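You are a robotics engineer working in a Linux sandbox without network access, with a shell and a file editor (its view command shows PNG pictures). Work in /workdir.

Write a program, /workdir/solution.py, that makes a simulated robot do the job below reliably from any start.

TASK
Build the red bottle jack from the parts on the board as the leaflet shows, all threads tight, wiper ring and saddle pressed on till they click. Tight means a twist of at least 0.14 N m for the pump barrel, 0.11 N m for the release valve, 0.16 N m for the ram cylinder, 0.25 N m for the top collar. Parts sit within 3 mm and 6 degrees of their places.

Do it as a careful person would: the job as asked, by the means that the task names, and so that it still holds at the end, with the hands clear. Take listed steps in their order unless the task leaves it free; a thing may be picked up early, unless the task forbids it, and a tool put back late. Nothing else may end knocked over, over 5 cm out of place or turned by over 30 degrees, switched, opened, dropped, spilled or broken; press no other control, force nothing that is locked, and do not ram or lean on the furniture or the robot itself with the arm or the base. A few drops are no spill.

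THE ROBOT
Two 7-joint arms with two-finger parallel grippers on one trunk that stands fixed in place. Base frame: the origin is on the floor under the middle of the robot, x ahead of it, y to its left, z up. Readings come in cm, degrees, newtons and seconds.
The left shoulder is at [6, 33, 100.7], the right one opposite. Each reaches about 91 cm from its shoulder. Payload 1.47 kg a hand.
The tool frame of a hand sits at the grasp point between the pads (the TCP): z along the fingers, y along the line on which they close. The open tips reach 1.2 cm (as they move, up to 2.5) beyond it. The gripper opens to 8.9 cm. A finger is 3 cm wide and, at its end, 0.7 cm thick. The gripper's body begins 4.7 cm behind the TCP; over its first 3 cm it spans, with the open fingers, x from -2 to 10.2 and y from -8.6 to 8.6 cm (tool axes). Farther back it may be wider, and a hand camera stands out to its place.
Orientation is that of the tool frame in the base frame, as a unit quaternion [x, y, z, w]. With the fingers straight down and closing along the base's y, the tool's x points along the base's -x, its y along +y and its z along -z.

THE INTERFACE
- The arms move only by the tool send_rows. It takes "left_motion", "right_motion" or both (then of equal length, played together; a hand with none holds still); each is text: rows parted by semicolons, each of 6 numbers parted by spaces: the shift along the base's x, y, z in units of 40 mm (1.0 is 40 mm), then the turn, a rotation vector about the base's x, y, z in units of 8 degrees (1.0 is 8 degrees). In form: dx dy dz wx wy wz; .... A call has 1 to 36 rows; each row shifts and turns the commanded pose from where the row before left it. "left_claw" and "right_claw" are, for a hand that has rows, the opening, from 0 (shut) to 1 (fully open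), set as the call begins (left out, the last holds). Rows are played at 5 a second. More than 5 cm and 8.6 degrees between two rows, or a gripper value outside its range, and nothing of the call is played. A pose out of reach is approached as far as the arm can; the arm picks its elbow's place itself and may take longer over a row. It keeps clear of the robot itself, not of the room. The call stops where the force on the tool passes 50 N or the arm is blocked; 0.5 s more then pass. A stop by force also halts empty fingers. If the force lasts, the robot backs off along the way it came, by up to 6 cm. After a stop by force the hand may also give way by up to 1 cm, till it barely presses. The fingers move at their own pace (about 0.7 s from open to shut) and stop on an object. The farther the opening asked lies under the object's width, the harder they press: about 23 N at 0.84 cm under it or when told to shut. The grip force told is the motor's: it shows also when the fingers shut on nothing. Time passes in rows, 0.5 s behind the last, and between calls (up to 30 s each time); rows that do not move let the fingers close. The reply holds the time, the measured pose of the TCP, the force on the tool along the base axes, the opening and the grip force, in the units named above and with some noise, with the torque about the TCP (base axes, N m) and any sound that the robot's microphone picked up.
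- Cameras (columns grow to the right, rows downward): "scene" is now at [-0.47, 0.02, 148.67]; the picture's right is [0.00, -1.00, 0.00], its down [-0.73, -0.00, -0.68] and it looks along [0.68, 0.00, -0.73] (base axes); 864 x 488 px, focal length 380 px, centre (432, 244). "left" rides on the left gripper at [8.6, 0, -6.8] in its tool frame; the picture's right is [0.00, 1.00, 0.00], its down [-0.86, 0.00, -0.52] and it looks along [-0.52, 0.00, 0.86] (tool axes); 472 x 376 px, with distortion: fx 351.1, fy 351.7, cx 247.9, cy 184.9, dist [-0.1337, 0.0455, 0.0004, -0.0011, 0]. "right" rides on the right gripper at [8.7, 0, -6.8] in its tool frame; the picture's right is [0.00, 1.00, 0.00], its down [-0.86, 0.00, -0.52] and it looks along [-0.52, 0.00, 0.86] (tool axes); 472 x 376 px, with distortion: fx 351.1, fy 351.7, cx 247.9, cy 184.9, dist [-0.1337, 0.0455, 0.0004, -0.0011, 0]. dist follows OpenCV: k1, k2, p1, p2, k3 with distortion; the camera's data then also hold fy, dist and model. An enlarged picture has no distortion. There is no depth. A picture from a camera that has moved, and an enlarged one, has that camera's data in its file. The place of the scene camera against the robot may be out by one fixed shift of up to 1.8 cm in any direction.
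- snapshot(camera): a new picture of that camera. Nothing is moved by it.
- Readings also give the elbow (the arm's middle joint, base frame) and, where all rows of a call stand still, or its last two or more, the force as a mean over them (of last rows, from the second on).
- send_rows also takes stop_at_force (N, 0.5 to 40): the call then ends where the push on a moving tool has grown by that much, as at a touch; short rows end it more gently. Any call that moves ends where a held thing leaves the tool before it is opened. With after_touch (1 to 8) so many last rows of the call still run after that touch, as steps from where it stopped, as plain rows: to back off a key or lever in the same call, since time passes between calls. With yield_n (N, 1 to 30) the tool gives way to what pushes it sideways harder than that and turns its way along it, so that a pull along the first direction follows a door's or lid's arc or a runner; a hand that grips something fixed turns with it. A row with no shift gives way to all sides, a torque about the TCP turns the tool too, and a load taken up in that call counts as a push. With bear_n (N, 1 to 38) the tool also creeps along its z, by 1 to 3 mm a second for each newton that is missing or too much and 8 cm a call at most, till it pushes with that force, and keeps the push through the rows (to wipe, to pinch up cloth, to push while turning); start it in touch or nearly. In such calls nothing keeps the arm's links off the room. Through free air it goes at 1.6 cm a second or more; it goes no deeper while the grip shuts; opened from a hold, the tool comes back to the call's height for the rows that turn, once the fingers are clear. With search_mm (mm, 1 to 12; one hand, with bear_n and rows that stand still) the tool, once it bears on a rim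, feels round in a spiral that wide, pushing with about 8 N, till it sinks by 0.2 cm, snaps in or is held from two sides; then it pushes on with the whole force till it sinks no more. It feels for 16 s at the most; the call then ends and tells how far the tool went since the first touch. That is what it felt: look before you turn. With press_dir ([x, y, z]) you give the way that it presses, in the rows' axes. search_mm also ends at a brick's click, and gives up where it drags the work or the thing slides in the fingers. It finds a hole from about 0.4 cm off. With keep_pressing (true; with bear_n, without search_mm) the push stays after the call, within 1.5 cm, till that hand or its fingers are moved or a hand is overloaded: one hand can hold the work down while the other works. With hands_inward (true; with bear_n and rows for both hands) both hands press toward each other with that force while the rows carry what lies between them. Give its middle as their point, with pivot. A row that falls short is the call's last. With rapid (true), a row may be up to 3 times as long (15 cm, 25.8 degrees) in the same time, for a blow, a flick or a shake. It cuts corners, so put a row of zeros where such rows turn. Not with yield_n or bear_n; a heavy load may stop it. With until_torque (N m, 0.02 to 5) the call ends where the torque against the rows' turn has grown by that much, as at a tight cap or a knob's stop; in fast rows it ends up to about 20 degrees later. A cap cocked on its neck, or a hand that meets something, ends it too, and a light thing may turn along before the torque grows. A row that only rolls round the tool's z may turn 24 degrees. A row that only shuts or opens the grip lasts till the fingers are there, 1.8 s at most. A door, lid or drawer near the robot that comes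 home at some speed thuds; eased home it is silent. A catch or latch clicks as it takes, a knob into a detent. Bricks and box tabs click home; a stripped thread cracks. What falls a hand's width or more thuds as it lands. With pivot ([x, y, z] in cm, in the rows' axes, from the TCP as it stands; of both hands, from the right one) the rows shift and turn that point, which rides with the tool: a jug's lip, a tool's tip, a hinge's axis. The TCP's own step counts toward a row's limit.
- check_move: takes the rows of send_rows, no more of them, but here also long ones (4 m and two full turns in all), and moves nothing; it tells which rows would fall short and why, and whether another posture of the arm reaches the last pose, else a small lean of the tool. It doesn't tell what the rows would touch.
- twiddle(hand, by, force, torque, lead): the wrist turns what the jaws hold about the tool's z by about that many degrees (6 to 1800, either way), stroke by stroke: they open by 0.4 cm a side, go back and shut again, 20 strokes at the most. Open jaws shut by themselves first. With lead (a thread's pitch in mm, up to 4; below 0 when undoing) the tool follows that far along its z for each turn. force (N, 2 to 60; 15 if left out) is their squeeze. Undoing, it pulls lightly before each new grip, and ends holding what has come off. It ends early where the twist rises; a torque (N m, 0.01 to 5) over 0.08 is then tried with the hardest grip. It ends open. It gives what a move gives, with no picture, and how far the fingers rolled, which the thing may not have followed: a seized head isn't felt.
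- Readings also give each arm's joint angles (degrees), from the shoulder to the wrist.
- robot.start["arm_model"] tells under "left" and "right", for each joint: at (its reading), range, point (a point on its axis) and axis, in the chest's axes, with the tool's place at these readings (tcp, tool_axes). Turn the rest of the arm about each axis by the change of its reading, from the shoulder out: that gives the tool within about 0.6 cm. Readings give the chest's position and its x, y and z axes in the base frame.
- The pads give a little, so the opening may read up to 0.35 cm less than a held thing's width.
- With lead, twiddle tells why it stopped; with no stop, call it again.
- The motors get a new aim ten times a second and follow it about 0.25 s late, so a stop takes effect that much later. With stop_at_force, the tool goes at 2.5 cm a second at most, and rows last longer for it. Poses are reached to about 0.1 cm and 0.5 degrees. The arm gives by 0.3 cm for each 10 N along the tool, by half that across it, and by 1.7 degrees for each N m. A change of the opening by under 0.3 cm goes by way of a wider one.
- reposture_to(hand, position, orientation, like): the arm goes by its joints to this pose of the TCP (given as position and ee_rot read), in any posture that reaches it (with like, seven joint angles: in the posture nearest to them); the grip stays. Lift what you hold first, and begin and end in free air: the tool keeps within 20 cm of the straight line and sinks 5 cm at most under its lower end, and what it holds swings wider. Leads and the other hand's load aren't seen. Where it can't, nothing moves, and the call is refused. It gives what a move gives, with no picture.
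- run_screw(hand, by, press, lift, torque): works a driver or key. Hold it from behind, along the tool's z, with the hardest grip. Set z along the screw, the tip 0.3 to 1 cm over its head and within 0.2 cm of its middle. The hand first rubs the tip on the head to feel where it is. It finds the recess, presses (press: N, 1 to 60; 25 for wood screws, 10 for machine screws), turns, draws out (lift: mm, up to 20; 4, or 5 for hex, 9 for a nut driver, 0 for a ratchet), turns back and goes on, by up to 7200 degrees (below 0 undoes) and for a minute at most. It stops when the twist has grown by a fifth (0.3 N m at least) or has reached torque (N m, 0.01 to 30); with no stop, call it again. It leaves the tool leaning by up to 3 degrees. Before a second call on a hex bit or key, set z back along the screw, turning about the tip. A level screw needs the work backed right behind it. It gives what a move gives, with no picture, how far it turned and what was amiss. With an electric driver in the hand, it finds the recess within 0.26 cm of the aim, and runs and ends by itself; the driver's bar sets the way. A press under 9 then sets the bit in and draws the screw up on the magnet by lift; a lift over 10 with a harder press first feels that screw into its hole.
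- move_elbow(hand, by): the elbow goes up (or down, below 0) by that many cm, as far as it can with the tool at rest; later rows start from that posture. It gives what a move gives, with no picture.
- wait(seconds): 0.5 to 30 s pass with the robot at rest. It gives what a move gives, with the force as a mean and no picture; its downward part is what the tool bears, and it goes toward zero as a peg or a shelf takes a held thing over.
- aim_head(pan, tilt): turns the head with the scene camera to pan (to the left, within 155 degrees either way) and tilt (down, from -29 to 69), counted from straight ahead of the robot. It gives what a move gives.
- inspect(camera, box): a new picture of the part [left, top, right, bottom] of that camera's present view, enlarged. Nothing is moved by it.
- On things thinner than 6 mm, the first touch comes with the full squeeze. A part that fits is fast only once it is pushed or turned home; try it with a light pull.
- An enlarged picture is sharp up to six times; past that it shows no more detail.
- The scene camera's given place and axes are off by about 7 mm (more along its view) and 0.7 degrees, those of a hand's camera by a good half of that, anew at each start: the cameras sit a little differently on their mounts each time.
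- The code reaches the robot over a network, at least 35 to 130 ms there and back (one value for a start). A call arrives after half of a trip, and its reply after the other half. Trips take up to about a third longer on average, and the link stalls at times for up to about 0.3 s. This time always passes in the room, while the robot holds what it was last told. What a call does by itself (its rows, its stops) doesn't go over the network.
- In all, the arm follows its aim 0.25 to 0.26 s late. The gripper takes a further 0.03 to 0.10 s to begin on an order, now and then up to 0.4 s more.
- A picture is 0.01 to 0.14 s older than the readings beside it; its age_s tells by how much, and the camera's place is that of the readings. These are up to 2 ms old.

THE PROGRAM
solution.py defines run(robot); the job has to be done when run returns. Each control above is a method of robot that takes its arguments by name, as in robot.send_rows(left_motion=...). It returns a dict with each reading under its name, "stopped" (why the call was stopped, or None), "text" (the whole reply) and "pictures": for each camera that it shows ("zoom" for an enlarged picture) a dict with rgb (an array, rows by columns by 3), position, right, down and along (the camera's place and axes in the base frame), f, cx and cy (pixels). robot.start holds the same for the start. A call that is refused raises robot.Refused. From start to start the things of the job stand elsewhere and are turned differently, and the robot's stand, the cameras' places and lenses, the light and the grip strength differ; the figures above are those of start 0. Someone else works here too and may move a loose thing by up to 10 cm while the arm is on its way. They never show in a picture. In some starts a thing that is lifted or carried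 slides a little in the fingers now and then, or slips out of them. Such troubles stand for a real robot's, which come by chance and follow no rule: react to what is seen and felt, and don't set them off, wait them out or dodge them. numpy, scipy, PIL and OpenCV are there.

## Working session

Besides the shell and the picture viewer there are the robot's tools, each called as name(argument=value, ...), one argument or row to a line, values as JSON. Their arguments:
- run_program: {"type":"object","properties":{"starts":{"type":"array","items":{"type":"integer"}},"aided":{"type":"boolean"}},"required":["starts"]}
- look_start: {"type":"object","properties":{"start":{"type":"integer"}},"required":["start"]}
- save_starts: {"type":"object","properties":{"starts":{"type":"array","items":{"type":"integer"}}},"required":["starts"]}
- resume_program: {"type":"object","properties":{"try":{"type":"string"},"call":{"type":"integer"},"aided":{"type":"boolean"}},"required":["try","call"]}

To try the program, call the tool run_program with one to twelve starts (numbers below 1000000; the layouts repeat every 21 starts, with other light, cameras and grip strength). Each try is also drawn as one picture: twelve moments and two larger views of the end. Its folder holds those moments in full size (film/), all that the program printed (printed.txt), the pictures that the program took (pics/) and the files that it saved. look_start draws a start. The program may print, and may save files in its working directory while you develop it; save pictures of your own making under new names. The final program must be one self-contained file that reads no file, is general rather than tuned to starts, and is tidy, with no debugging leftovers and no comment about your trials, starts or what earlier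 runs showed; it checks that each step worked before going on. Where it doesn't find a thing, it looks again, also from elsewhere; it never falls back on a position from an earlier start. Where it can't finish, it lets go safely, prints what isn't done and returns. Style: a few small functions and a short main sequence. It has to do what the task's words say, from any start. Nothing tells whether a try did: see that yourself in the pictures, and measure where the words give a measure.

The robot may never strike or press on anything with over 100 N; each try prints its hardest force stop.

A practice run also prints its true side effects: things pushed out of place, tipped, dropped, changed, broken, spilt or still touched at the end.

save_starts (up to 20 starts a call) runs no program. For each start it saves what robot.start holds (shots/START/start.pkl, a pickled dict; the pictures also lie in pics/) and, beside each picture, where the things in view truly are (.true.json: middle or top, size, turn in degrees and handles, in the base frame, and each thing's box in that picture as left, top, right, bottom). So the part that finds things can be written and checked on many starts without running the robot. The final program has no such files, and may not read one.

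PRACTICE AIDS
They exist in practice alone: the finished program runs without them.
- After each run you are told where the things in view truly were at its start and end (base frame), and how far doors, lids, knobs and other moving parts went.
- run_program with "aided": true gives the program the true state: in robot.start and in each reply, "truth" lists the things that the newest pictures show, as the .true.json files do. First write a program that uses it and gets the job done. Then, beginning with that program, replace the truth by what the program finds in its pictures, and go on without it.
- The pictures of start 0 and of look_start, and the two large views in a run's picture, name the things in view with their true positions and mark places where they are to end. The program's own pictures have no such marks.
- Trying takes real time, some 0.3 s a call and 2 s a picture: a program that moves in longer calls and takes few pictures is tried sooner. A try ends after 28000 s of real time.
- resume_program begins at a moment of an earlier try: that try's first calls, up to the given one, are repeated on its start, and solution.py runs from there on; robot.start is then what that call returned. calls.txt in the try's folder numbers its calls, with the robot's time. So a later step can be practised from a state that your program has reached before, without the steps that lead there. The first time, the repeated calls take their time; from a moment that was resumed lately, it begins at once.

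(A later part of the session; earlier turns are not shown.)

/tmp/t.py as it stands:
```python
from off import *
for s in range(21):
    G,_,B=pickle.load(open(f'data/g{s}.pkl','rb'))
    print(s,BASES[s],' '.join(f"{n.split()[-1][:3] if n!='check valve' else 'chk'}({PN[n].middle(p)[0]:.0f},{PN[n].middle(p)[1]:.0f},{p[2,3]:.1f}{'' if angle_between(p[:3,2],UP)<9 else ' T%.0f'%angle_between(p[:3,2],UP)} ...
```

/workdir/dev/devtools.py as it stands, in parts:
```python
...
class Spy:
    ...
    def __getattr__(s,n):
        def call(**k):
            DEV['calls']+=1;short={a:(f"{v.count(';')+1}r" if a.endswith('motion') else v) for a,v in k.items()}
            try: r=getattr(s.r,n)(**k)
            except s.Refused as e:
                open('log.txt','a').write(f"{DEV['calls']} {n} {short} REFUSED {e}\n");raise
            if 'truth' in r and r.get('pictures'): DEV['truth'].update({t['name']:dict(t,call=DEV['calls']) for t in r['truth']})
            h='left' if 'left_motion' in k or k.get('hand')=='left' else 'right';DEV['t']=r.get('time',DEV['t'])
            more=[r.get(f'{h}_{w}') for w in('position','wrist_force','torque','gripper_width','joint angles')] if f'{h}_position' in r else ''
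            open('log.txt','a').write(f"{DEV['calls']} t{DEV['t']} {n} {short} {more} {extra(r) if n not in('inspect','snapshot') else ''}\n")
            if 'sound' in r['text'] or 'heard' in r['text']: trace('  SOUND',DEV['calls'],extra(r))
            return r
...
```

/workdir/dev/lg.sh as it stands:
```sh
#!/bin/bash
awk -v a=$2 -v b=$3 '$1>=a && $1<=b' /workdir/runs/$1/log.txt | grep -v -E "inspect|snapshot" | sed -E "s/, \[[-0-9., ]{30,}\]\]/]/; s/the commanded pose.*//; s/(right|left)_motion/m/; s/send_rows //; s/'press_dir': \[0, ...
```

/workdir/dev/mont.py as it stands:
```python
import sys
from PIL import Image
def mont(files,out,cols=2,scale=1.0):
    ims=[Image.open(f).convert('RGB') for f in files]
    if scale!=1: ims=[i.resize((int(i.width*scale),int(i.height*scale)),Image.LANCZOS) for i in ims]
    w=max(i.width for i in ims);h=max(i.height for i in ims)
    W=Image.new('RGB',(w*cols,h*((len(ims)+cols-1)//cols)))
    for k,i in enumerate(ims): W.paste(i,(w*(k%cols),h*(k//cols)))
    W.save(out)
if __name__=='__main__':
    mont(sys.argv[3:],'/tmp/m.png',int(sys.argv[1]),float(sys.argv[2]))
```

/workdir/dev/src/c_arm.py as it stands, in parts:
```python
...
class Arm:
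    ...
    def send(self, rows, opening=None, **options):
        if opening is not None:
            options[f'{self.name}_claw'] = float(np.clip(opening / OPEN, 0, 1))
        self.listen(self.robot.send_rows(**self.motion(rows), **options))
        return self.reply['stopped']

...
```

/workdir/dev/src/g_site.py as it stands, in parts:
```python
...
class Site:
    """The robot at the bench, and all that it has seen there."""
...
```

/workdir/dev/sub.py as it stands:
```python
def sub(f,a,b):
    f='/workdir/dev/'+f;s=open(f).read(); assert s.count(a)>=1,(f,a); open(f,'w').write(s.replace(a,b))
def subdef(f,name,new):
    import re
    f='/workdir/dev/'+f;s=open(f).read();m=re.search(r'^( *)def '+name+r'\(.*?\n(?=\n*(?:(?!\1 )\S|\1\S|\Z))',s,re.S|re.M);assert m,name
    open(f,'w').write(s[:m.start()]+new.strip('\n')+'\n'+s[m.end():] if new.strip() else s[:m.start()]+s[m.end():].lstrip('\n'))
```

```bash
cd /workdir/runs; grep -v -E "inspect|snapshot" 032_start228/log.txt | grep -E "left" | sed -E "s/\], \[[-0-9., ]+\], \[[-0-9., ]+\], [0-9.]+,/]/; s/send_rows //; s/left_motion/m/; s/[',]//g" | cut -c1-170 | tail -52; for r in 0[23]*_start*; do [ -f $r/trace.txt ] && grep -m1 " shut " $r/trace.txt | awk -v r=$r '{printf "%s:%s ", substr(r,10), $NF}'; done
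```

```text
52 t58.0 {m: 13r} [[37.83 49.8 115.87] [-40.7 -44.3 9.3 132.2 6.4 63.6 -19.9]] []
53 t58.8 {m: 1r} [[37.85 49.83 115.87] [-40.7 -44.2 9.3 132.1 6.5 63.6 -19.9]] []
55 t58.8 check_move {m: 14r}  [every row is in reach]
56 t62.4 {m: 14r} [[46.65 47.18 113.41] [-21.7 -14.7 3.1 106.9 -1.4 80.0 -84.6]] []
57 t63.1 {m: 1r} [[46.64 47.18 113.41] [-21.7 -14.8 3.1 106.9 -1.4 80.0 -84.5]] []
59 t63.1 check_move {m: 36r}  [every row is in reach]
60 t66.5 {m: 13r} [[32.83 49.11 115.51] [-41.2 -40.9 3.2 124.7 9.1 83.0 -20.0]] []
61 t69.5 {m: 12r} [[19.05 50.93 117.68] [-69.7 -54.4 -4.1 127.9 18.1 97.1 34.5]] []
62 t72.5 {m: 12r} [[6.4 52.75 119.65] [-96.2 -44.4 -14.1 118.1 20.7 112.1 81.7]] []
63 t73.2 {m: 1r left_claw: 1.0} [[6.42 52.75 119.64] [-96.2 -44.4 -14.1 118.1 20.7 112.1 81.7]] []
64 t73.2 check_move {m: 21r}  [every row is in reach]
65 t74.5 move_elbow {hand: left by: 25} [[6.44 52.8 119.65] [-107.9 -42.6 -8.7 117.4 24.0 115.0 75.3]] [left hand out of reach approached as far as the arm can: row 1]
66 t77.2 {m: 11r} [[34.34 46.07 116.7] [-97.5 -54.2 30.3 118.1 39.7 104.2 76.6]] []
67 t78.7 move_elbow {hand: left by: 25} [[34.34 46.12 116.69] [-53.7 -41.1 13.1 121.1 18.2 88.3 100.0]] [left hand out of reach approached as far as the arm can: row 1]
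68 t81.3 {m: 10r} [[59.46 40.25 113.98] [-36.7 18.9 39.2 68.3 -11.8 96.6 106.2]] []
69 t82.0 {m: 1r} [[59.46 40.21 113.99] [-36.7 18.8 39.1 68.4 -11.7 96.4 106.3]] []
71 t82.0 check_move {m: 11r}  [every row is in reach]
72 t85.1 {m: 11r} [[70.18 47.88 115.24] [-43.0 29.3 46.6 61.8 -22.5 75.9 44.2]] []
73 t85.8 {m: 1r} [[70.16 47.89 115.26] [-43.0 29.2 46.6 61.9 -22.5 75.9 44.3]] []
75 t85.8 check_move {m: 11r}  [every row is in reach]
76 t88.8 {m: 11r} [[62.89 29.31 116.23] [-57.4 -1.3 60.6 94.8 0.6 60.7 -8.6]] []
77 t89.6 {m: 1r} [[62.83 29.37 116.22] [-57.5 -1.6 60.5 94.9 0.9 60.7 -8.8]] []
79 t89.6 check_move {m: 11r}  [every row is in reach]
80 t92.6 {m: 11r} [[66.44 27.77 113.86] [-35.2 30.1 64.1 66.6 -32.5 87.2 -53.7]] []
81 t93.4 {m: 1r} [[66.43 27.77 113.86] [-35.2 30.1 64.1 66.7 -32.5 87.2 -53.6]] []
83 t93.4 check_move {m: 11r}  [every row is in reach]
84 t96.4 {m: 11r} [[46.09 28.94 114.08] [-94.1 32.2 124.1 100.4 -26.8 98.2 -105.4]] []
85 t97.2 {m: 1r} [[46.12 28.94 114.08] [-94.0 32.1 124.0 100.3 -26.8 98.3 -105.4]] []
87 t97.2 check_move {m: 17r}  [every row is in reach]
88 t98.6 move_elbow {hand: left by: 25} [[46.12 28.92 114.06] [-118.4 19.5 135.9 101.4 -13.8 92.9 -117.4]] [left hand out of reach approached as far as the arm can: row 1
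89 t101.0 {m: 9r} [[53.25 36.41 114.56] [-129.6 12.4 134.0 99.1 -13.4 79.7 -73.9]] []
90 t103.2 {m: 8r} [[59.46 42.93 114.86] [-131.7 3.8 124.9 96.1 -8.0 66.5 -36.1]] []
91 t103.9 {m: 1r} [[59.45 42.9 114.85] [-131.7 3.9 124.9 96.2 -8.1 66.5 -36.1]] []
93 t103.9 check_move {m: 12r}  [every row is in reach]
94 t107.1 {m: 12r} [[45.95 46.55 115.8] [-147.9 41.5 145.4 123.4 -30.9 65.6 39.3]] []
95 t107.9 {m: 1r} [[45.97 46.55 115.79] [-147.9 41.5 145.4 123.4 -30.9 65.6 39.2]] []
97 t107.9 check_move {m: 15r}  [every row is in reach]
98 t109.2 move_elbow {hand: left by: 25} [[45.99 46.53 115.78] [-164.1 35.8 154.7 124.4 -19.2 61.0 30.2]] [left hand out of reach approached as far as the arm can: row 1]
99 t111.4 {m: 8r} [[45.45 53.22 114.62] [-149.4 30.2 136.2 111.4 -21.9 74.0 71.5]] []
100 t112.6 move_elbow {hand: left by: 25} [[45.45 53.16 114.64] [-170.9 23.1 150.2 112.2 -10.0 70.8 62.1]] [left hand out of reach approached as far as the arm can: row 1
101 t114.5 {m: 7r} [[45.02 58.9 113.73] [-151.3 14.2 125.7 99.0 -11.0 81.2 95.8]] []
102 t115.3 {m: 1r} [[45.01 58.88 113.72] [-151.4 14.2 125.8 99.1 -11.1 81.2 95.8]] []
104 t115.3 check_move {m: 16r}  [every row is in reach]
105 t118.6 {m: 8r} [[25.89 55.97 116.62] [-158.4 65.5 146.4 121.1 -32.2 96.9 141.1]] []
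106 t119.7 move_elbow {hand: left by: 25} [[25.9 55.93 116.64] [-174.4 56.8 148.5 122.4 -21.8 89.9 129.7]] [left hand out of reach approached as far as the arm can: row 1
107 t121.9 {m: 8r} [[6.61 52.73 119.58] [-175.4 88.4 156.9 117.6 -24.8 115.5 160.7]] []
108 reposture_to {hand: left position: [6.479333785711134 52.79614923567716 119.72315331943574] like: [-126.8 -41.1 0.7 115.9 28.7 120.5 66.1] orientation: [-0.0076861082
109 t121.9 check_move {m: 3r}  [every row is in reach]
110 t122.9 move_elbow {hand: left by: 25} [[6.65 52.74 119.56] [-175.3 88.4 156.8 117.6 -24.8 115.5 160.7]] [left hand out of reach approached as far as the arm can: row 
111 t124.8 {m: 3r} [[6.44 52.9 119.73] [-175.3 88.1 156.7 117.0 -25.0 115.9 160.4]] []
112 t129.6 reposture_to {hand: left position: [6.479333785711134 52.79614923567716 119.72315331943574] like: [-126.8 -41.1 0.7 115.9 28.7 120.5 66.1] orientation: [-0.007
113 t130.4 {m: 1r left_claw: 1.0} [[6.49 52.81 119.76] [-122.4 -41.4 -1.6 116.3 27.6 119.1 68.0]] []
21:27.8 23:27.5 24:27.7 31:27.7 34:27.7 37:27.8 39:28.1 22:24.7 27:27.7 28:27.6 29:27.5 33:25.0 38:28.5 41:27.6 25:28.3 30:27.7 32:28.3 36:27.9 40:27.8 43:26.7 54:28.0 43:26.8 35:26.2 44:23.0 50:28.1 52:26.0 53:28.1 58:27.7 45:28.2 47:27.6 48:27.6 55:27.9 59:28.2 60:24.0 71:28.0 213:28.0 214:28.0 217:28.3 219:27.7 222:28.1 229:27.3 230:28.0 210:27.9 211:19.6 225:28.3 226:28.0 234:27.5 240:21.7 
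```

```bash
cd /workdir/runs; grep -A20 "STATE 1 " 032_start210/trace.txt | cut -c1-150| tail -13; grep -A42 "STATE 3 " 032_start210/trace.txt | cut -c1-150
```

```text
 lowered [ 0.24 -5.17 3.11] [ 0.2 -1.7 5.1] TRUE [ 0.1 -5.23 3.36] 0 35.0
 stroke 165 164.9 False [-0.1 -5.22 3.04] 1.98 [ 1.9 -0.9 4. ] TRUE [ 0.1 -5.23 3.26] 0 -130.0
 pull True 0.01 [ 0.3 3. -6.3] 6
CHAOS false miss
 board check 0.62 [-0.01 -0. ] 0.03
 #20 still slr 1.18 tilt 0.0 ERR [ 0.07 0.04 -0.05] 0
 #21 examine slr 1.19 tilt 0.0 ERR [ 0.07 0.03 -0.04] 0
pump barrel left pitch -10.0 w 2.06 3.76 True t 385.7 call 274
 shut 2.07 [-1. -0.7 -0.5] 27.9
 pull True 0.09 [-0.8 0.6 -8.1] 3
 stroke 165 329.87 False [ 0.02 -5.3 3.11] 2.07 [-2.1 0.3 6.1] TRUE [ 0.1 -5.23 3.16] 0 63.0
 pull True -0.01 [-0.3 -0.1 -7.4] 10
 stroke 165 495.09 False [ 0.1 -5.22 2.96] 2.01 [ 1.6 -2.2 5.3] 
STATE 3 call 438 t 653.2 cpu 82s rss 444MB
 #27 still slr 1.23 tilt 0.0 ERR [0.01 0.02 0.07] 0
release valve left pitch 20.0 w 0.6 12.53 True t 653.2 call 441
 #28 take slr 1.19 [ 0.02 -0.01 -0. ] tilt 0.0 ERR [0.02 0.03 0.03] 0
 shut 0.68 [ 0.4 -0.6 0.5] 27.9
 #29 held slr 0.68 [-0. 0.02 -0.91] 0.0 tilt 0.14 ERR [ 0.01 0.1 -0.03] 1
 entered False [0.02 5.21 1.45] [ 0. -0.4 -1.2]
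 lowered [-0. 5.22 1.32] [ 0.1 -0.5 -0.7] TRUE [-0.01 5.17 1.31] 0 90.0
 stroke 60 60.3 True [0. 4.87 1.44] 0.0 [-0.1 -1.3 0.2] TRUE [-0.01 5.17 1.31] 0 48.0
TROUBLE the release valve is not in the fingers as it should be call 471
 board check 0.63 [ 0. -0.01] 0.01
 #30 still slr 1.23 tilt 0.0 ERR [0.04 0.03 0.01] 0
 #31 examine slr 1.23 tilt 0.0 ERR [0.04 0.03 0.01] 0
ram cylinder right pitch -10.0 w 3.0 2.06 False t 722.3 call 490
 #32 take slr 1.18 [ 0.02 -0.01 0. ] tilt 0.0 ERR [ 0.04 0.03 -0.02] 0
 shut 2.95 [ 0.2 -1. 1.1] 27.9
 #33 held slr 0.68 [0. 0. 0.] -0.0 tilt 0.06 ERR [-0.01 0.02 -0. ] 1
 put [-0.01 0.02 0.05] [ 0.4 0.8 -2.8] TRUE [ 1. -21.03 0.06] 1 -80.0
 board check 0.65 [-0. -0.01] -0.01
 #34 still slr 1.15 tilt 0.0 ERR [ 0.06 0.05 -0.08] 0
 #35 still slr 1.24 tilt 0.0 ERR [ 0.02 0.03 -0. ] 0
release valve left pitch -20.0 w 0.6 4.41 True t 798.3 call 538
 shut 0.67 [ 0.8 -1.1 0.3] 28.0
 pull True 0.0 [-0.3 -2.1 -7.1] 3
CHAOS false miss
TROUBLE the release valve does not come up call 553
 #36 held slr 0.49 [-0.08 -0.09 -0.21] 0.0 tilt 0.34 ERR [-0.07 -0.08 -0.12] 3
 board check 0.6 [-0.03 -0.01] 0.01
 #37 still slr 1.2 tilt 0.0 ERR [-0.03 -0. 0. ] 3
release valve left pitch 20.0 w 0.6 4.42 True t 853.3 call 574
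 #38 take slr 1.1 [0.06 0.11 0. ] tilt 0.38 ERR [-0.02 0.02 -0.13] 3
 shut 0.72 [ 0.8 -1.2 -0.5] 28.1
TROUBLE the release valve does not come up call 592
 #39 held slr 0.55 [0. 0. 0.] -0.0 tilt 0.73 ERR [ 0.05 0. -0.07] 3
 board check 0.6 [-0.01 0. ] 0.0
 #40 still slr 1.19 tilt 0.0 ERR [ 0.09 0.02 -0.03] 3
release valve left pitch -0.0 w 0.6 5.05 True t 905.0 call 613
 #41 take slr 1.17 [0. 0.05 0. ] tilt 0.71 ERR [ 0.05 0.05 -0.07] 3
 shut 0.69 [0.6 0.2 1.6] 27.7
TROUBLE the release valve does not come up call 634
 #42 held slr 0.6 [0. 0. 0.] 0.0 tilt 1.15 ERR [ 0.01 -0.01 0.06] 3
 board check 0.6 [-0. -0.] -0.01
 #43 still slr 1.19 tilt 0.0 ERR [0.05 0.05 0.01] 3
```

```bash
cd /workdir/dev; ./lg.sh 032_start210 547 568 200; ./lg.sh 032_start210 590 604 200; python mont.py 1 1 ../runs/032_start210/ov/036_held.jpg ../runs/032_start210/ov/037_still.jpg
```

```text
547 t822.6 {m: 1r left_claw: 0.0} [[56.07 8.22 93.43] [0.8 -1.1 0.3] [-0.03 -0.08 0.01] 0.67] []
548 t824.3 {m: 5r} [[56.08 8.22 93.43] [0.6 -0.8 0.0] [0.01 -0.08 0.02] 0.67] []
549 t825.9 {m: 5r} [[56.03 8.25 93.43] [2.8 -1.6 -2.5] [-0.04 -0.08 -0.01] 0.67] []
550 t827.5 {m: 5r} [[56.02 8.25 93.43] [2.8 -1.5 -3.2] [-0.02 -0.07 -0.01] 0.67] []
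551 t829.2 {m: 5r} [[56.03 8.26 93.43] [-0.3 -2.1 -7.1] [-0.08 -0.02 -0.03] 0.67] []
552 t830.0 {m: 1r stop_at_force: 3} [[56.05 8.25 93.43] [-0.4 0.4 -7.7] [-0.08 0.04 -0.02] 0.67] []
553 t831.4 {m: 6r stop_at_force: 10} [[56.18 8.3 94.09] [1.6 1.4 -2.4] [0.09 0.15 0.01] 0.73] ["stopped in row 4 (left hand): the force on the tool changed by as much as was asked; 
554 t832.5 {m: 2r} [[56.17 8.3 94.09] [0.6 1.4 -2.8] [0.1 0.17 0.05] 0.73] []
555 t833.3 {m: 1r} [[56.17 8.3 94.09] [1.9 1.8 -2.2] [0.06 0.15 0.01] 0.73] []
559 t836.2 {m: 6r stop_at_force: 10} [[56.08 8.28 94.09] [0.2 1.0 -2.8] [0.07 0.2 0.05] 0.73] ["stopped in row 3 (left hand): the force on the tool changed by as much as was asked; 
560 t837.2 {m: 2r} [[56.08 8.28 94.09] [-1.2 2.3 -0.9] [0.18 0.24 0.06] 0.73] []
561 t838.3 {m: 21r stop_at_force: 3} [[56.08 8.27 94.09] [-0.1 0.6 -1.5] [0.09 0.17 0.04] 0.73] ["stopped in row 2 (left hand): the force on the tool changed by as much as was asked; 
562 t839.5 {m: 1r left_claw: 0.1831460674157303} [[56.0 8.19 94.12] [0.1 -0.2 -0.3] [0.01 -0.01 -0.02] 1.62] []
563 t840.7 {m: 3r} [[56.13 8.24 97.28] [-0.4 0.6 0.6] [-0.01 0.0 -0.04] 1.62] []
564 t843.2 {m: 9r stop_at_force: 7} [[56.11 8.25 101.3] [-0.3 0.4 0.2] [0.0 -0.01 0.01] 1.62] []
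565 t843.2 check_move {m: 16r}  [every row is in reach]
566 t849.0 {m: 5r stop_at_force: 7} [[49.48 16.84 106.28] [-0.2 -0.1 -1.1] [0.0 -0.01 0.03] 1.62] []
567 t851.9 {m: 11r} [[32.91 38.02 118.72] [0.4 0.1 1.1] [0.01 -0.02 0.0] 1.62] []
568 t853.3 {m: 1r left_claw: 1.0} [[32.93 38.01 118.7] [0.8 -0.4 0.3] [-0.01 0.0 0.0] 8.91] []
590 t881.2 {m: 1r stop_at_force: 6} [[57.93 10.3 93.92] [-0.4 0.1 1.0] [0.05 -0.04 -0.01] 1.51] []
591 t882.3 {m: 1r left_claw: 0.0} [[57.93 10.27 93.94] [0.8 -1.2 -0.5] [0.11 0.11 0.02] 0.72] []
592 t883.6 {m: 6r stop_at_force: 10} [[57.88 10.28 93.95] [1.5 -1.0 -0.1] [0.13 0.04 0.05] 0.67] ["stopped in row 3 (left hand): the force on the tool changed by as much as was asked; 
593 t884.6 {m: 2r} [[57.88 10.28 93.95] [1.1 0.2 -0.5] [0.12 0.05 0.02] 0.67] []
594 t885.4 {m: 1r} [[57.88 10.28 93.95] [0.7 0.5 1.0] [0.12 0.05 -0.01] 0.67] []
598 t888.1 {m: 6r stop_at_force: 10} [[57.88 10.28 93.95] [1.8 -1.4 0.0] [0.06 -0.01 0.06] 0.67] ["stopped in row 3 (left hand): the force on the tool changed by as much as was asked; 
599 t889.2 {m: 2r} [[57.88 10.28 93.95] [0.3 -0.4 -1.0] [0.11 0.08 0.02] 0.67] []
600 t890.3 {m: 21r stop_at_force: 3} [[57.88 10.28 93.95] [0.4 -0.9 0.8] [0.09 0.06 0.03] 0.67] ["stopped in row 2 (left hand): the force on the tool changed by as much as was asked; 
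601 t891.3 {m: 1r left_claw: 0.17640449438202246} [[57.88 10.29 93.94] [0.0 -0.6 -1.1] [0.02 0.0 0.0] 1.58] []
602 t892.6 {m: 3r} [[57.92 10.3 97.28] [-0.3 -0.5 -0.3] [-0.01 -0.03 -0.03] 1.58] []
603 t895.0 {m: 9r stop_at_force: 7} [[57.87 10.35 101.29] [0.0 -0.3 -1.2] [0.01 -0.02 0.0] 1.58] []
604 t895.0 check_move {m: 16r}  [every row is in reach]
```

```bash
free -m; id; nproc; df -h /workdir | tail -1; du -sh /workdir/runs; cd /workdir/runs; grep -A40 "STATE 4 " 032_start234/trace.txt | grep -v -E "still|take|board check|shut" | cut -c1-150; grep -A14 "STATE 3 " 032_start234/trace.txt | tail -10| cut -c1-150
```

```text
               total        used        free      shared  buff/cache   available
Mem:            3984         413        3492          13         350        3571
Swap:              0           0           0
uid=1000(agent) gid=1000(agent) groups=1000(agent)
2
/dev/vda        252G   10G   72G  13% /
8.0G	/workdir/runs
STATE 4 call 624 t 893.6 cpu 86s rss 445MB
 #30 examine slr 0.96 tilt 90.0 ERR [0.21 0.1 0.01] 90
 #31 around slrlll 1.04 tilt 90.0 ERR [-0.02 0.03 0.17] 90
ram cylinder left pitch 60.0 w 3.0 4.24 False t 923.4 call 649
 #33 held slr 0.41 [0.35 0. 0.02] -0.0 tilt 0.3 ERR [-0. 0.02 -0.02] 179
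 put [ 0.05 0.07 -0. ] [ 0.7 -1.5 -2. ] TRUE [ -7. -10.95 0. ] 180 103.0
ram cylinder right pitch -0.0 w 3.0 2.44 True t 1010.2 call 696
 #36 held slr 0.7 [0. 0. 0.] 0.0 tilt 0.26 ERR [ 0.01 0.04 -0.09] 180
 entered True [-0.06 0.04 3.08] [ 1. -1. -3.2]
 lowered [ 0. -0.04 2.5 ] [ 0.7 0.8 -2.3] TRUE [-0. -0.15 2.5 ] 178 -78.0
 stroke 210 209.98 False [-0.03 0.02 1.9 ] 3.0 [-1. -0.1 2.2] TRUE [-0. 0.05 2. ] 180 75.0
 pull False 0.45 [ 0.5 0.3 -3.9] 6
ram cylinder right pitch 120.0 w 3.0 3.48 False t 1086.8 call 748
 #39 held slr 0.65 [0. 0. 0.] 0.0 tilt 90.15 ERR [0.06 0. 0.06] 90
 put [-0.02 -0.01 0.03] [ 0.2 -0.2 -3. ] TRUE [-10. -10.05 -4.1 ] 90 45.0
ram cylinder right pitch -30.0 w 3.0 6.53 True t 1153.7 call 787
 #42 held slr 0.66 [-1.45 5.83 2.39] 42.85 tilt 42.74 ERR [ 0. -0.08 0.07] 43
 entered True [-0.83 3.18 4.71] [-0.6 0.9 -2.9]
 searched [-0.61 2.82 3.68] [ 2.5 -1.3 4. ] ['the right tool went since the first touch: [-0.09, -0.08, -0.15]']
TROUBLE the ram cylinder does not go in call 813
 #43 held slr 0.64 [ 0.32 -1.32 -0.19] -8.77 tilt 10.0 ERR [-0.01 -0.08 0.1 ] 10
 #44 held slr 0.71 [0. 0. 0.] 0.0 tilt 0.03 ERR [ 0.03 -0.03 0.14] 0
 put [0.1 0.09 0.14] [-0.2 -0.1 -2.4] TRUE [ 0.1 -20.95 0. ] 0 165.0
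ram cylinder right pitch -0.0 w 3.0 2.76 True t 1257.8 call 844
 #27 held slr 0.63 [0. 0. 0.] 0.0 tilt 0.26 ERR [ 0.02 0.04 -0.12] 0
 entered False [-0.01 5.18 1.49] [ 1.3 -1.1 -0.4]
 lowered [0.03 5.16 1.33] [-0.7 0.1 -0.5] TRUE [0.1 5.15 1.65] 0 -91.0
 stroke 180 180.16 False [0.03 5.13 1.1 ] 0.68 [-0.7 -2.7 3.9] TRUE [-0. 5.15 1.15] 0 89.0
 pull True 0.01 [ 0.4 -2.2 -6.8] 7
 stroke 180 360.32 False [0.06 5.29 1.15] 0.65 [0.7 0.7 6.2] 
 stroke 180 540.24 False [0.08 5.3 1.03] 0.67 [-1.7 0.3 7.5] 
 stroke 180 720.4 False [0.04 5.36 0.95] 0.65 [-1. 1.5 5.8] 
 stroke 180 900.89 False [0.04 5.38 0.88] 0.66 [-1.9 -0.1 5.9] 
 stroke 180 1080.4 True [0. 5.37 0.78] 0.68 [ 0.3 -0.3 0.3] TRUE [-0. 5.25 0.85] 0 -91.0
```

```bash
cd /workdir/runs; grep -h "STATE [01] " 031*/trace.txt | head -6; cd ../dev; cat fake.py off.py; cat src/d_view.py | head -75
```

```text
STATE 0 call 156 t 192.7 cpu 69s rss 445MB
STATE 1 call 194 t 265.9 cpu 75s rss 445MB
STATE 0 call 158 t 190.3 cpu 73s rss 446MB
STATE 1 call 202 t 265.4 cpu 79s rss 446MB
STATE 0 call 157 t 195.1 cpu 70s rss 444MB
STATE 1 call 199 t 268.6 cpu 77s rss 444MB
from off import *
class FakeRobot:
    def __init__(s,n): s.start=pickle.load(open(f'/workdir/shots/{n}/start.pkl','rb'))
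def setpose(arm,pose,w=None):
    p=inverse(arm.from_robot)@pose;arm.reply=dict(arm.reply)
    arm.reply[arm.name+'_position']=p[:3,3];arm.reply[arm.name+'_ee_rot']=Rotation.from_matrix(p[:3,:3]).as_quat()
    if w is not None: arm.reply[arm.name+'_gripper_width']=w
def true_poses(s,site):
    G=pickle.load(open(f'/workdir/dev/data/g{s}.pkl','rb'))[0];TR=pickle.load(open(f'/workdir/dev/data/s{s}.pkl','rb'))[2];T=inverse(true_board(s))
    for p in PARTS:
        t=TR[p.name];c=carry(T,[t['centre']])[0];g=G[p.name];tilt=t['tilt']
        if p.reversible and tilt>135: tilt=180-tilt
        site.poses[p]=shift(*c)@turn(*unit(lean_to(g[:3,2]))*tilt)@turn(z=90*(not p.round))@shift(0,0,-p.height/2)
def fake_site(s):
    site=Site(FakeRobot(s));site.from_robot=inverse(true_board(s))
    for a in site.arms: a.from_robot=site.from_robot;setpose(a,a.parking_pose(np.zeros(3)))
    true_poses(s,site);f=f'/workdir/dev/data/c{s}.pkl'
    if not os.path.exists(f):
        views=load(s)[0][1:]
        q,L=best((fit(LEAFLET,shift(x,y),views,[],(2,2,1,.5,.3,.2),1,LEVEL) for x in(-4,-1) for y in range(50,61,3)))
        site.leaflet=[q.at(L) for q in LEAFLET];site.map_clutter(views);pickle.dump((L,site.heights,site.clutter.astype('f2'),None),open(f,'wb'))
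    L,site.heights,c,_=pickle.load(open(f,'rb'));site.clutter=c.astype('f4');site.leaflet=[q.at(L) for q in LEAFLET]
    return site
if __name__=='__main__':
    for s in map(int,sys.argv[1:]): fake_site(s)
def run_site(run,k):
    s=int(run.split('start')[1])%21;site=Site(FakeRobot(s));load_state(site,f'/workdir/runs/{run}/state{k}.pkl')
    site.poses={p:q for p,q in site.poses.items() if q is not None}
    for a in site.arms: setpose(a,a.parking_pose(np.zeros(3)))
    return site
def pitch(m): return int(round(np.degrees(np.arctan2(-m.grip[0,2],-m.grip[2,2]))))
import sys,os,glob
for f in sorted(glob.glob('/workdir/dev/src/*.py')): exec(compile(open(f).read(),f,'exec'))
BASES={0:(57,4),5:(57,4),1:(62,-1),17:(62,-1),2:(62,9),7:(62,9),3:(67,-11),4:(67,-11),16:(67,-11),6:(67,-1),8:(62,-6),9:(67,4),12:(67,4),19:(67,4),10:(62,4),13:(62,4),15:(62,4),11:(57,-1),14:(62,-11),20:(67,9),18:(48.08,53.74)}
def true_board(s): return shift(*BASES[s%21],87.4)@turn(z=45*(s%21==18))
def load(s,true=True):
    B,log,TR=pickle.load(open(f'/workdir/dev/data/s{s}.pkl','rb'))
    views=[View(c,p) for c,p in log]
    for v in views:v.pose=inverse(B)@v.given
    f=f'/workdir/dev/data/m{s}.pkl'
    if not os.path.exists(f): pickle.dump(calibrate(views),open(f,'wb'))
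    M=pickle.load(open(f,'rb'));T=true_board(s)
    for v in views:v.pose=inverse(T if true else B)@v.given@M[v.camera]
    C=np.eye(4);C[:3]=np.transpose([[0,1,0],[-.8561,0,-.5168],LENS_AXIS,LENS])
    for v in views:
        if v.camera!='scene': v.blockers=[q.at(inverse(T if true else B)@v.given@inverse(C)) for q in hand_solids(8.89)[:8]]
    P=carry(np.eye(4) if true else inverse(B)@T,np.transpose(grid(np.arange(-12,6,1.5),np.arange(-27,28,1.5),[0.])))
    for cam in M:
        c=np.median(np.vstack([np.log(sample(v.rgb,v.pixels(P[v.shows(P)])).astype('f4')+12) for v in views if v.camera==cam]),0)
        for v in views:
            if v.camera==cam:v.board_colour=c
    truth={n:(carry(inverse(T),[t['centre']])[0],t.get('tilt'),t.get('yaw')) for n,t in TR.items() if 'centre' in t}
    return views,truth,inverse(B)@T
def save(name,rgb): cv2.imwrite(name,np.ascontiguousarray(np.clip(rgb,0,255).astype('u1')[...,::-1]))
def draw(views,items,half,n=7,size=230,others=(),c=None):
    c=carry(items[0][1],[np.mean([p.pose[:3,3] for p in items[0][0]],0)])[0] if c is None else c;out=[]
    for v in views:
        q=v.pixels(c);k=half*v.focal[0]/length(v.eye-c)
        if v.shows(c[None])[0] or len(views)<=n:
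            M=np.array([[2*k/size,0,q[0]-k],[0,2*k/size,q[1]-k]]);im=cv2.warpAffine(v.rgb,M,(size,size),flags=cv2.INTER_CUBIC|cv2.WARP_INVERSE_MAP)
            for (pieces,pose),col in zip(items,itertools.cycle([(0,255,0),(255,0,255),(0,255,255)])):
                P,_=visible_edges(pieces,pose,v,others,half/12)
                for u in (v.pixels(carry(pose,P))-q+k)*size/2/k: cv2.circle(im,tuple(int(x) for x in (u*8).clip(-1e5,1e5)),6,col,-1,cv2.LINE_AA,3)
            out.append(im)
    return np.hstack((out+[np.zeros((size,size,3),'u1')]*n)[:n])
PN={p.name:p for p in PARTS}
if __name__=='__main__':
    for s in map(int,sys.argv[1:]): load(s)
# ---------------------------------------------------------------- pictures

def sample(image, pixels):
    """The image's values at pixel coordinates (..., 2), interpolated."""
    flat = pixels.reshape(-1, 2).astype('f4')
    padded = np.resize(flat, (-(-max(len(flat), 1) // 1024), 1024, 2))
    values = cv2.remap(image, padded, None, cv2.INTER_LINEAR, borderMode=cv2.BORDER_REPLICATE)
    return values.reshape((-1,) + image.shape[2:])[:len(flat)].reshape(pixels.shape[:-1] + image.shape[2:])


class View:
    """A picture without lens distortion, and the pose of the camera that took it."""

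    def __init__(self, camera, picture):
        self.camera = camera
        self.focal = np.array([picture['f'], picture.get('fy', picture['f'])])
        self.centre = np.array([picture['cx'], picture['cy']]) - 0.5
        self.rgb = np.ascontiguousarray(picture['rgb'])
        self.matrix = np.vstack([np.c_[np.diag(self.focal), self.centre], UP])
        if 'dist' in picture:
            self.rgb = cv2.undistort(self.rgb, self.matrix, np.array(picture['dist'], float))
        self.given = np.eye(4)
        self.given[:3] = np.transpose([picture[key] for key in ('right', 'down', 'along', 'position')])
        self.pose = self.given
        self.blockers, self.board_colour = [], None

    @cached_property
    def tones(self):
        """Brightness and two colour differences, weighted so that a shadow counts less than a change of colour."""
        mix = np.array([[0.3, 0.4, 0.3], [1.5, -1.5, 0], [1, 1, -2]], 'f4')
        return cv2.GaussianBlur(self.rgb.astype('f4') @ mix.T, (0, 0), 0.7)

    @cached_property
    def colours(self):
        return colour_layers(self)

    @cached_property
    def unblocked(self):
        mask = np.ones(self.rgb.shape[:2], 'u1')
        for solid in self.blockers:
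            corners = carry(solid.pose, np.transpose(grid(*[(-1, 1)] * 3)) * (solid.size + 0.15))
            if ((corners - self.eye) @ self.pose[:3, 2]).min() > 1:
                cv2.fillConvexPoly(mask, cv2.convexHull(self.pixels(corners).astype('i4')), 0)
        return mask

    def shows(self, points, others=()):
        inside = (np.abs(self.pixels(points) / self.rgb.shape[1::-1] - 0.5) < 0.485).all(1)
        solids = [*others, *self.blockers]
        if solids and inside.any():
            middle = points.mean(0)
            way = unit(self.eye - middle)
            aside = length(np.cross([solid.pose[:3, 3] for solid in solids] - middle, way)) - length(points - middle).max()
            near = itertools.compress(solids, aside < length(np.array([solid.size for solid in solids])))
            inside[inside] = ~hidden(near, points[inside] + 0.25 * way, self.eye, 0.1)
        return inside

    @property
    def eye(self):
        return self.pose[:3, 3]

    def pixels(self, points):
        local = (points - self.eye) @ self.pose[:3, :3]
        return local[..., :2] / np.maximum(local[..., 2:], 0.1) * self.focal + self.centre

    def local_rays(self, pixels):
        flat = (pixels - self.centre) / self.focal
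        return unit(np.concatenate([flat, np.ones_like(flat[..., :1])], -1))

    def rays(self, pixels):
        return self.local_rays(pixels) @ self.pose[:3, :3].T


def red_and_yellow(view):
    """Two maps of a picture that are 1 where it is red, or yellow, and -1 where it is not."""
    red, green, blue = np.moveaxis(np.log(view.rgb.astype('f4') + 12), -1, 0)
```

```bash
cd /workdir/dev; sed -n 75,150p src/d_view.py; cat tours.py | head -30
```

```text
    red, green, blue = np.moveaxis(np.log(view.rgb.astype('f4') + 12), -1, 0)
    is_red = (red - green > 0.55) & (green - blue < 0.3)
    maps = np.dstack([is_red * 2 - 1, np.clip((green - blue - 0.22) * 6, -1, 1) * (red - green < 0.45)])
    return np.pad(cv2.GaussianBlur(maps.astype('f4'), (0, 0), 1.2)[1:-1, 1:-1], ((1, 1), (1, 1), (0, 0)))


def find_board(views):
    """The board's rough pose: a red base with a grey ring, on a yellow board. The first view has to show it."""
    head, maps = views[0], [red_and_yellow(view) for view in views]
    x, y = grid(np.arange(-17.25, 10), np.arange(-31.5, 32))
    on_base, by_base = (abs(x) < 3.5) & (abs(y) < 6.6), (abs(x) < 6.5) & (abs(y) < 9.5)
    on_ring, on_board = abs(np.hypot(x, y) - 1.95) < 0.4, (abs(x + 3.5) < 10) & (abs(y) < 28)
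    points = np.c_[x, y, 2.0 * on_base + 1.3 * on_ring]
    weights = np.c_[np.where(on_base & ~on_ring, 4, -2 * by_base), np.where(on_board, 1, -1.5) * ~by_base]

    def poses(ray, depth, yaw):
        return shift(*np.moveaxis(head.eye + np.multiply.outer(depth, ray) - 2 * UP, -1, 0)) @ turn(z=yaw)

    def score(pose):
        seen = sum(sample(layers, view.pixels(carry(pose, points))) for view, layers in zip(views, maps))
        return (seen * weights).sum() / np.abs(weights).sum()

    _, _, stats, middles = cv2.connectedComponentsWithStats((maps[0][..., 0] > 0).astype('u1'))
    guesses = []
    for area, middle in zip(stats[1:, cv2.CC_STAT_AREA], middles[1:]):
        depth = head.focal[0] * np.sqrt(75 / area)
        if 40 < depth < 180:
            guesses.extend(poses(head.rays(middle), *grid(depth * np.arange(0.6, 1.4, 0.04), np.arange(0, 360, 7.5))))
    if not guesses:
        return None
    guess = max(guesses, key=score)
    found = optimize.minimize(lambda v: -score(guess @ shift(*v[:3]) @ turn(z=v[3])), np.zeros(4), method='Nelder-Mead',
                              options={'initial_simplex': 2 * np.eye(5, 4)})
    trace('board score', -found.fun)  # DEV
    return guess @ shift(*found.x[:3]) @ turn(z=found.x[3]) if -found.fun > 0.35 else None


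def calibrate(views):
    """How each camera truly sits on its mount: the rays to features seen twice have to meet."""
    sift = cv2.SIFT_create(nfeatures=1200, contrastThreshold=0.015, enable_precise_upscale=True)
    found = [sift.detectAndCompute(cv2.cvtColor(view.rgb, cv2.COLOR_RGB2GRAY), None) for view in views]
    rays = [view.local_rays(cv2.KeyPoint_convert(points)) for view, (points, _) in zip(views, found)]
    matches = [(i, j, rays[i][best.queryIdx], rays[j][best.trainIdx])
               for i, j in itertools.combinations(range(len(views)), 2) if length(views[i].eye - views[j].eye) > 3
               for best, second in cv2.BFMatcher().knnMatch(found[i][1], found[j][1], k=2)
               if best.distance < 0.75 * second.distance]
    first, second, first_rays, second_rays = map(np.array, zip(*matches))
    cameras, which = np.unique([view.camera for view in views], return_inverse=True)
    poses = np.array([view.pose for view in views])

    def mounts(values):
        values = values.reshape(-1, 6).T
        return shift(*values[:3]) @ turn(*values[3:])

    def misses(values, chosen=slice(None)):
        true = poses @ mounts(values)[which]
        one, two = true[first[chosen]], true[second[chosen]]
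        a = np.einsum('nij,nj->ni', one[:, :3, :3], first_rays[chosen])
        b = np.einsum('nij,nj->ni', two[:, :3, :3], second_rays[chosen])
        between, normal = two[:, :3, 3] - one[:, :3, 3], np.cross(a, b)
        miss = (between * normal).sum(1) / np.hypot(length(np.cross(between, a)), length(np.cross(between, b)))
        depth = (np.cross(between, b) * normal).sum(1) / (length(normal) ** 2 + 1e-12)
        return 350 * miss, one[:, 2, 3] + depth * a[:, 2]

    values = np.zeros(6 * len(cameras))
    for limit in (16, 6, 2, 1):
        miss, height = misses(values)
        good = (np.abs(miss) < limit) & (np.abs(height - 4) < 13)
        values = optimize.least_squares(lambda v: np.r_[misses(v, good)[0], np.tile(0.05 * v, 60)], values,
                                        loss='cauchy', f_scale=limit / 4).x
    trace('calibration', good.sum(), len(good), misses(values, good)[0].std(), values)  # DEV
    return dict(zip(cameras, mounts(values)))


from fake import *
import json
from PIL import Image
def run_tours(run,k=0):
    site=run_site(run,k);L=[l.split(' ',3) for l in open(f'/workdir/runs/{run}/log.txt')]
    return site,L
def pic(site,run,n,cam):
    f=sorted(glob.glob(f'/workdir/runs/{run}/pics/*.png'),key=lambda f:int(os.path.basename(f).split('_')[0]))[n+3];p=json.load(open(f[:-3]+'json'));p['rgb']=np.array(Image.open(f).convert('RGB'))
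    v=View(cam,p);v.pose=site.from_robot@v.given@site.mounts[cam];v.board_colour=site.board_colours[cam]
    C=np.eye(4);C[:3]=np.transpose([[0,1,0],[-.8561,0,-.5168],LENS_AXIS,LENS])
    if cam!='scene': v.blockers=[q.at(site.from_robot@v.given@inverse(C)) for q in hand_solids(8.89)[:8]]
    return v
def tours(run,site,offset=0):
    P=[(int(l.split()[0]),l.split()[2],re.search("camera': '(\\w+)",l)[1]) for l in open(f'/workdir/runs/{run}/log.txt') if "'camera'" in l];out=[]
    for i in range(len(P)-3):
        if [p[1:] for p in P[i:i+3]]==[('inspect','scene')]*3 and P[i+2][0]==P[i][0]+2:
            j=i+3
            while j<len(P) and P[j][0]==P[j-1][0]+1: j+=1
            while j<len(P) and P[j][1]=='snapshot': j+=1
            out.append([pic(site,run,n,P[n][2]) for n in range(i,j)])
    return out
```

```bash
cd /workdir/dev; cat >> devtools.py <<'EOF'
import ctypes, fcntl
_libc=ctypes.CDLL('libc.so.6');_libc.mallopt(-8,1);cv2.setNumThreads(1)
def _alone(f):
    def g(*a,**k):
        with open(f'/tmp/heavy{os.getpid()%2}.lock','w') as h:
            fcntl.flock(h,fcntl.LOCK_EX);r=f(*a,**k);_libc.malloc_trim(0);return r
    return g
calibrate,colour_volume,search,Site.map_clutter=map(_alone,(calibrate,colour_volume,search,Site.map_clutter))
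EOF
OMP_NUM_THREADS=1 python t.py
```

```text
import ['98440', '98440'] ['47368']
[(488, 864), (488, 864), (488, 864), (376, 472), (376, 472), (376, 472), (376, 472)]
views ['128564', '128564'] ['74740']
calibration 3651 9148 0.29 [ 0. -0. 0. -0. -0. -0. 0. -0. 0. -0. -0. -0. 0.01 0. 0. 0. -0.01 0. ]
calib ['227676', '135384'] ['77108']
board 0.67 [-0. -0.02 -0.02]
board 0.67 [-0. -0.02 -0.02]
board ['197584', '197584'] ['138432']
vol ['276852', '229692'] ['170220']
search ['302624', '230100'] ['169676']
clutter ['445964', '240172'] ['179648']
plan ['292724', '292724'] ['232200']
plan ['380452', '292792'] ['232204']
plan ['292792', '292792'] ['232204']
```

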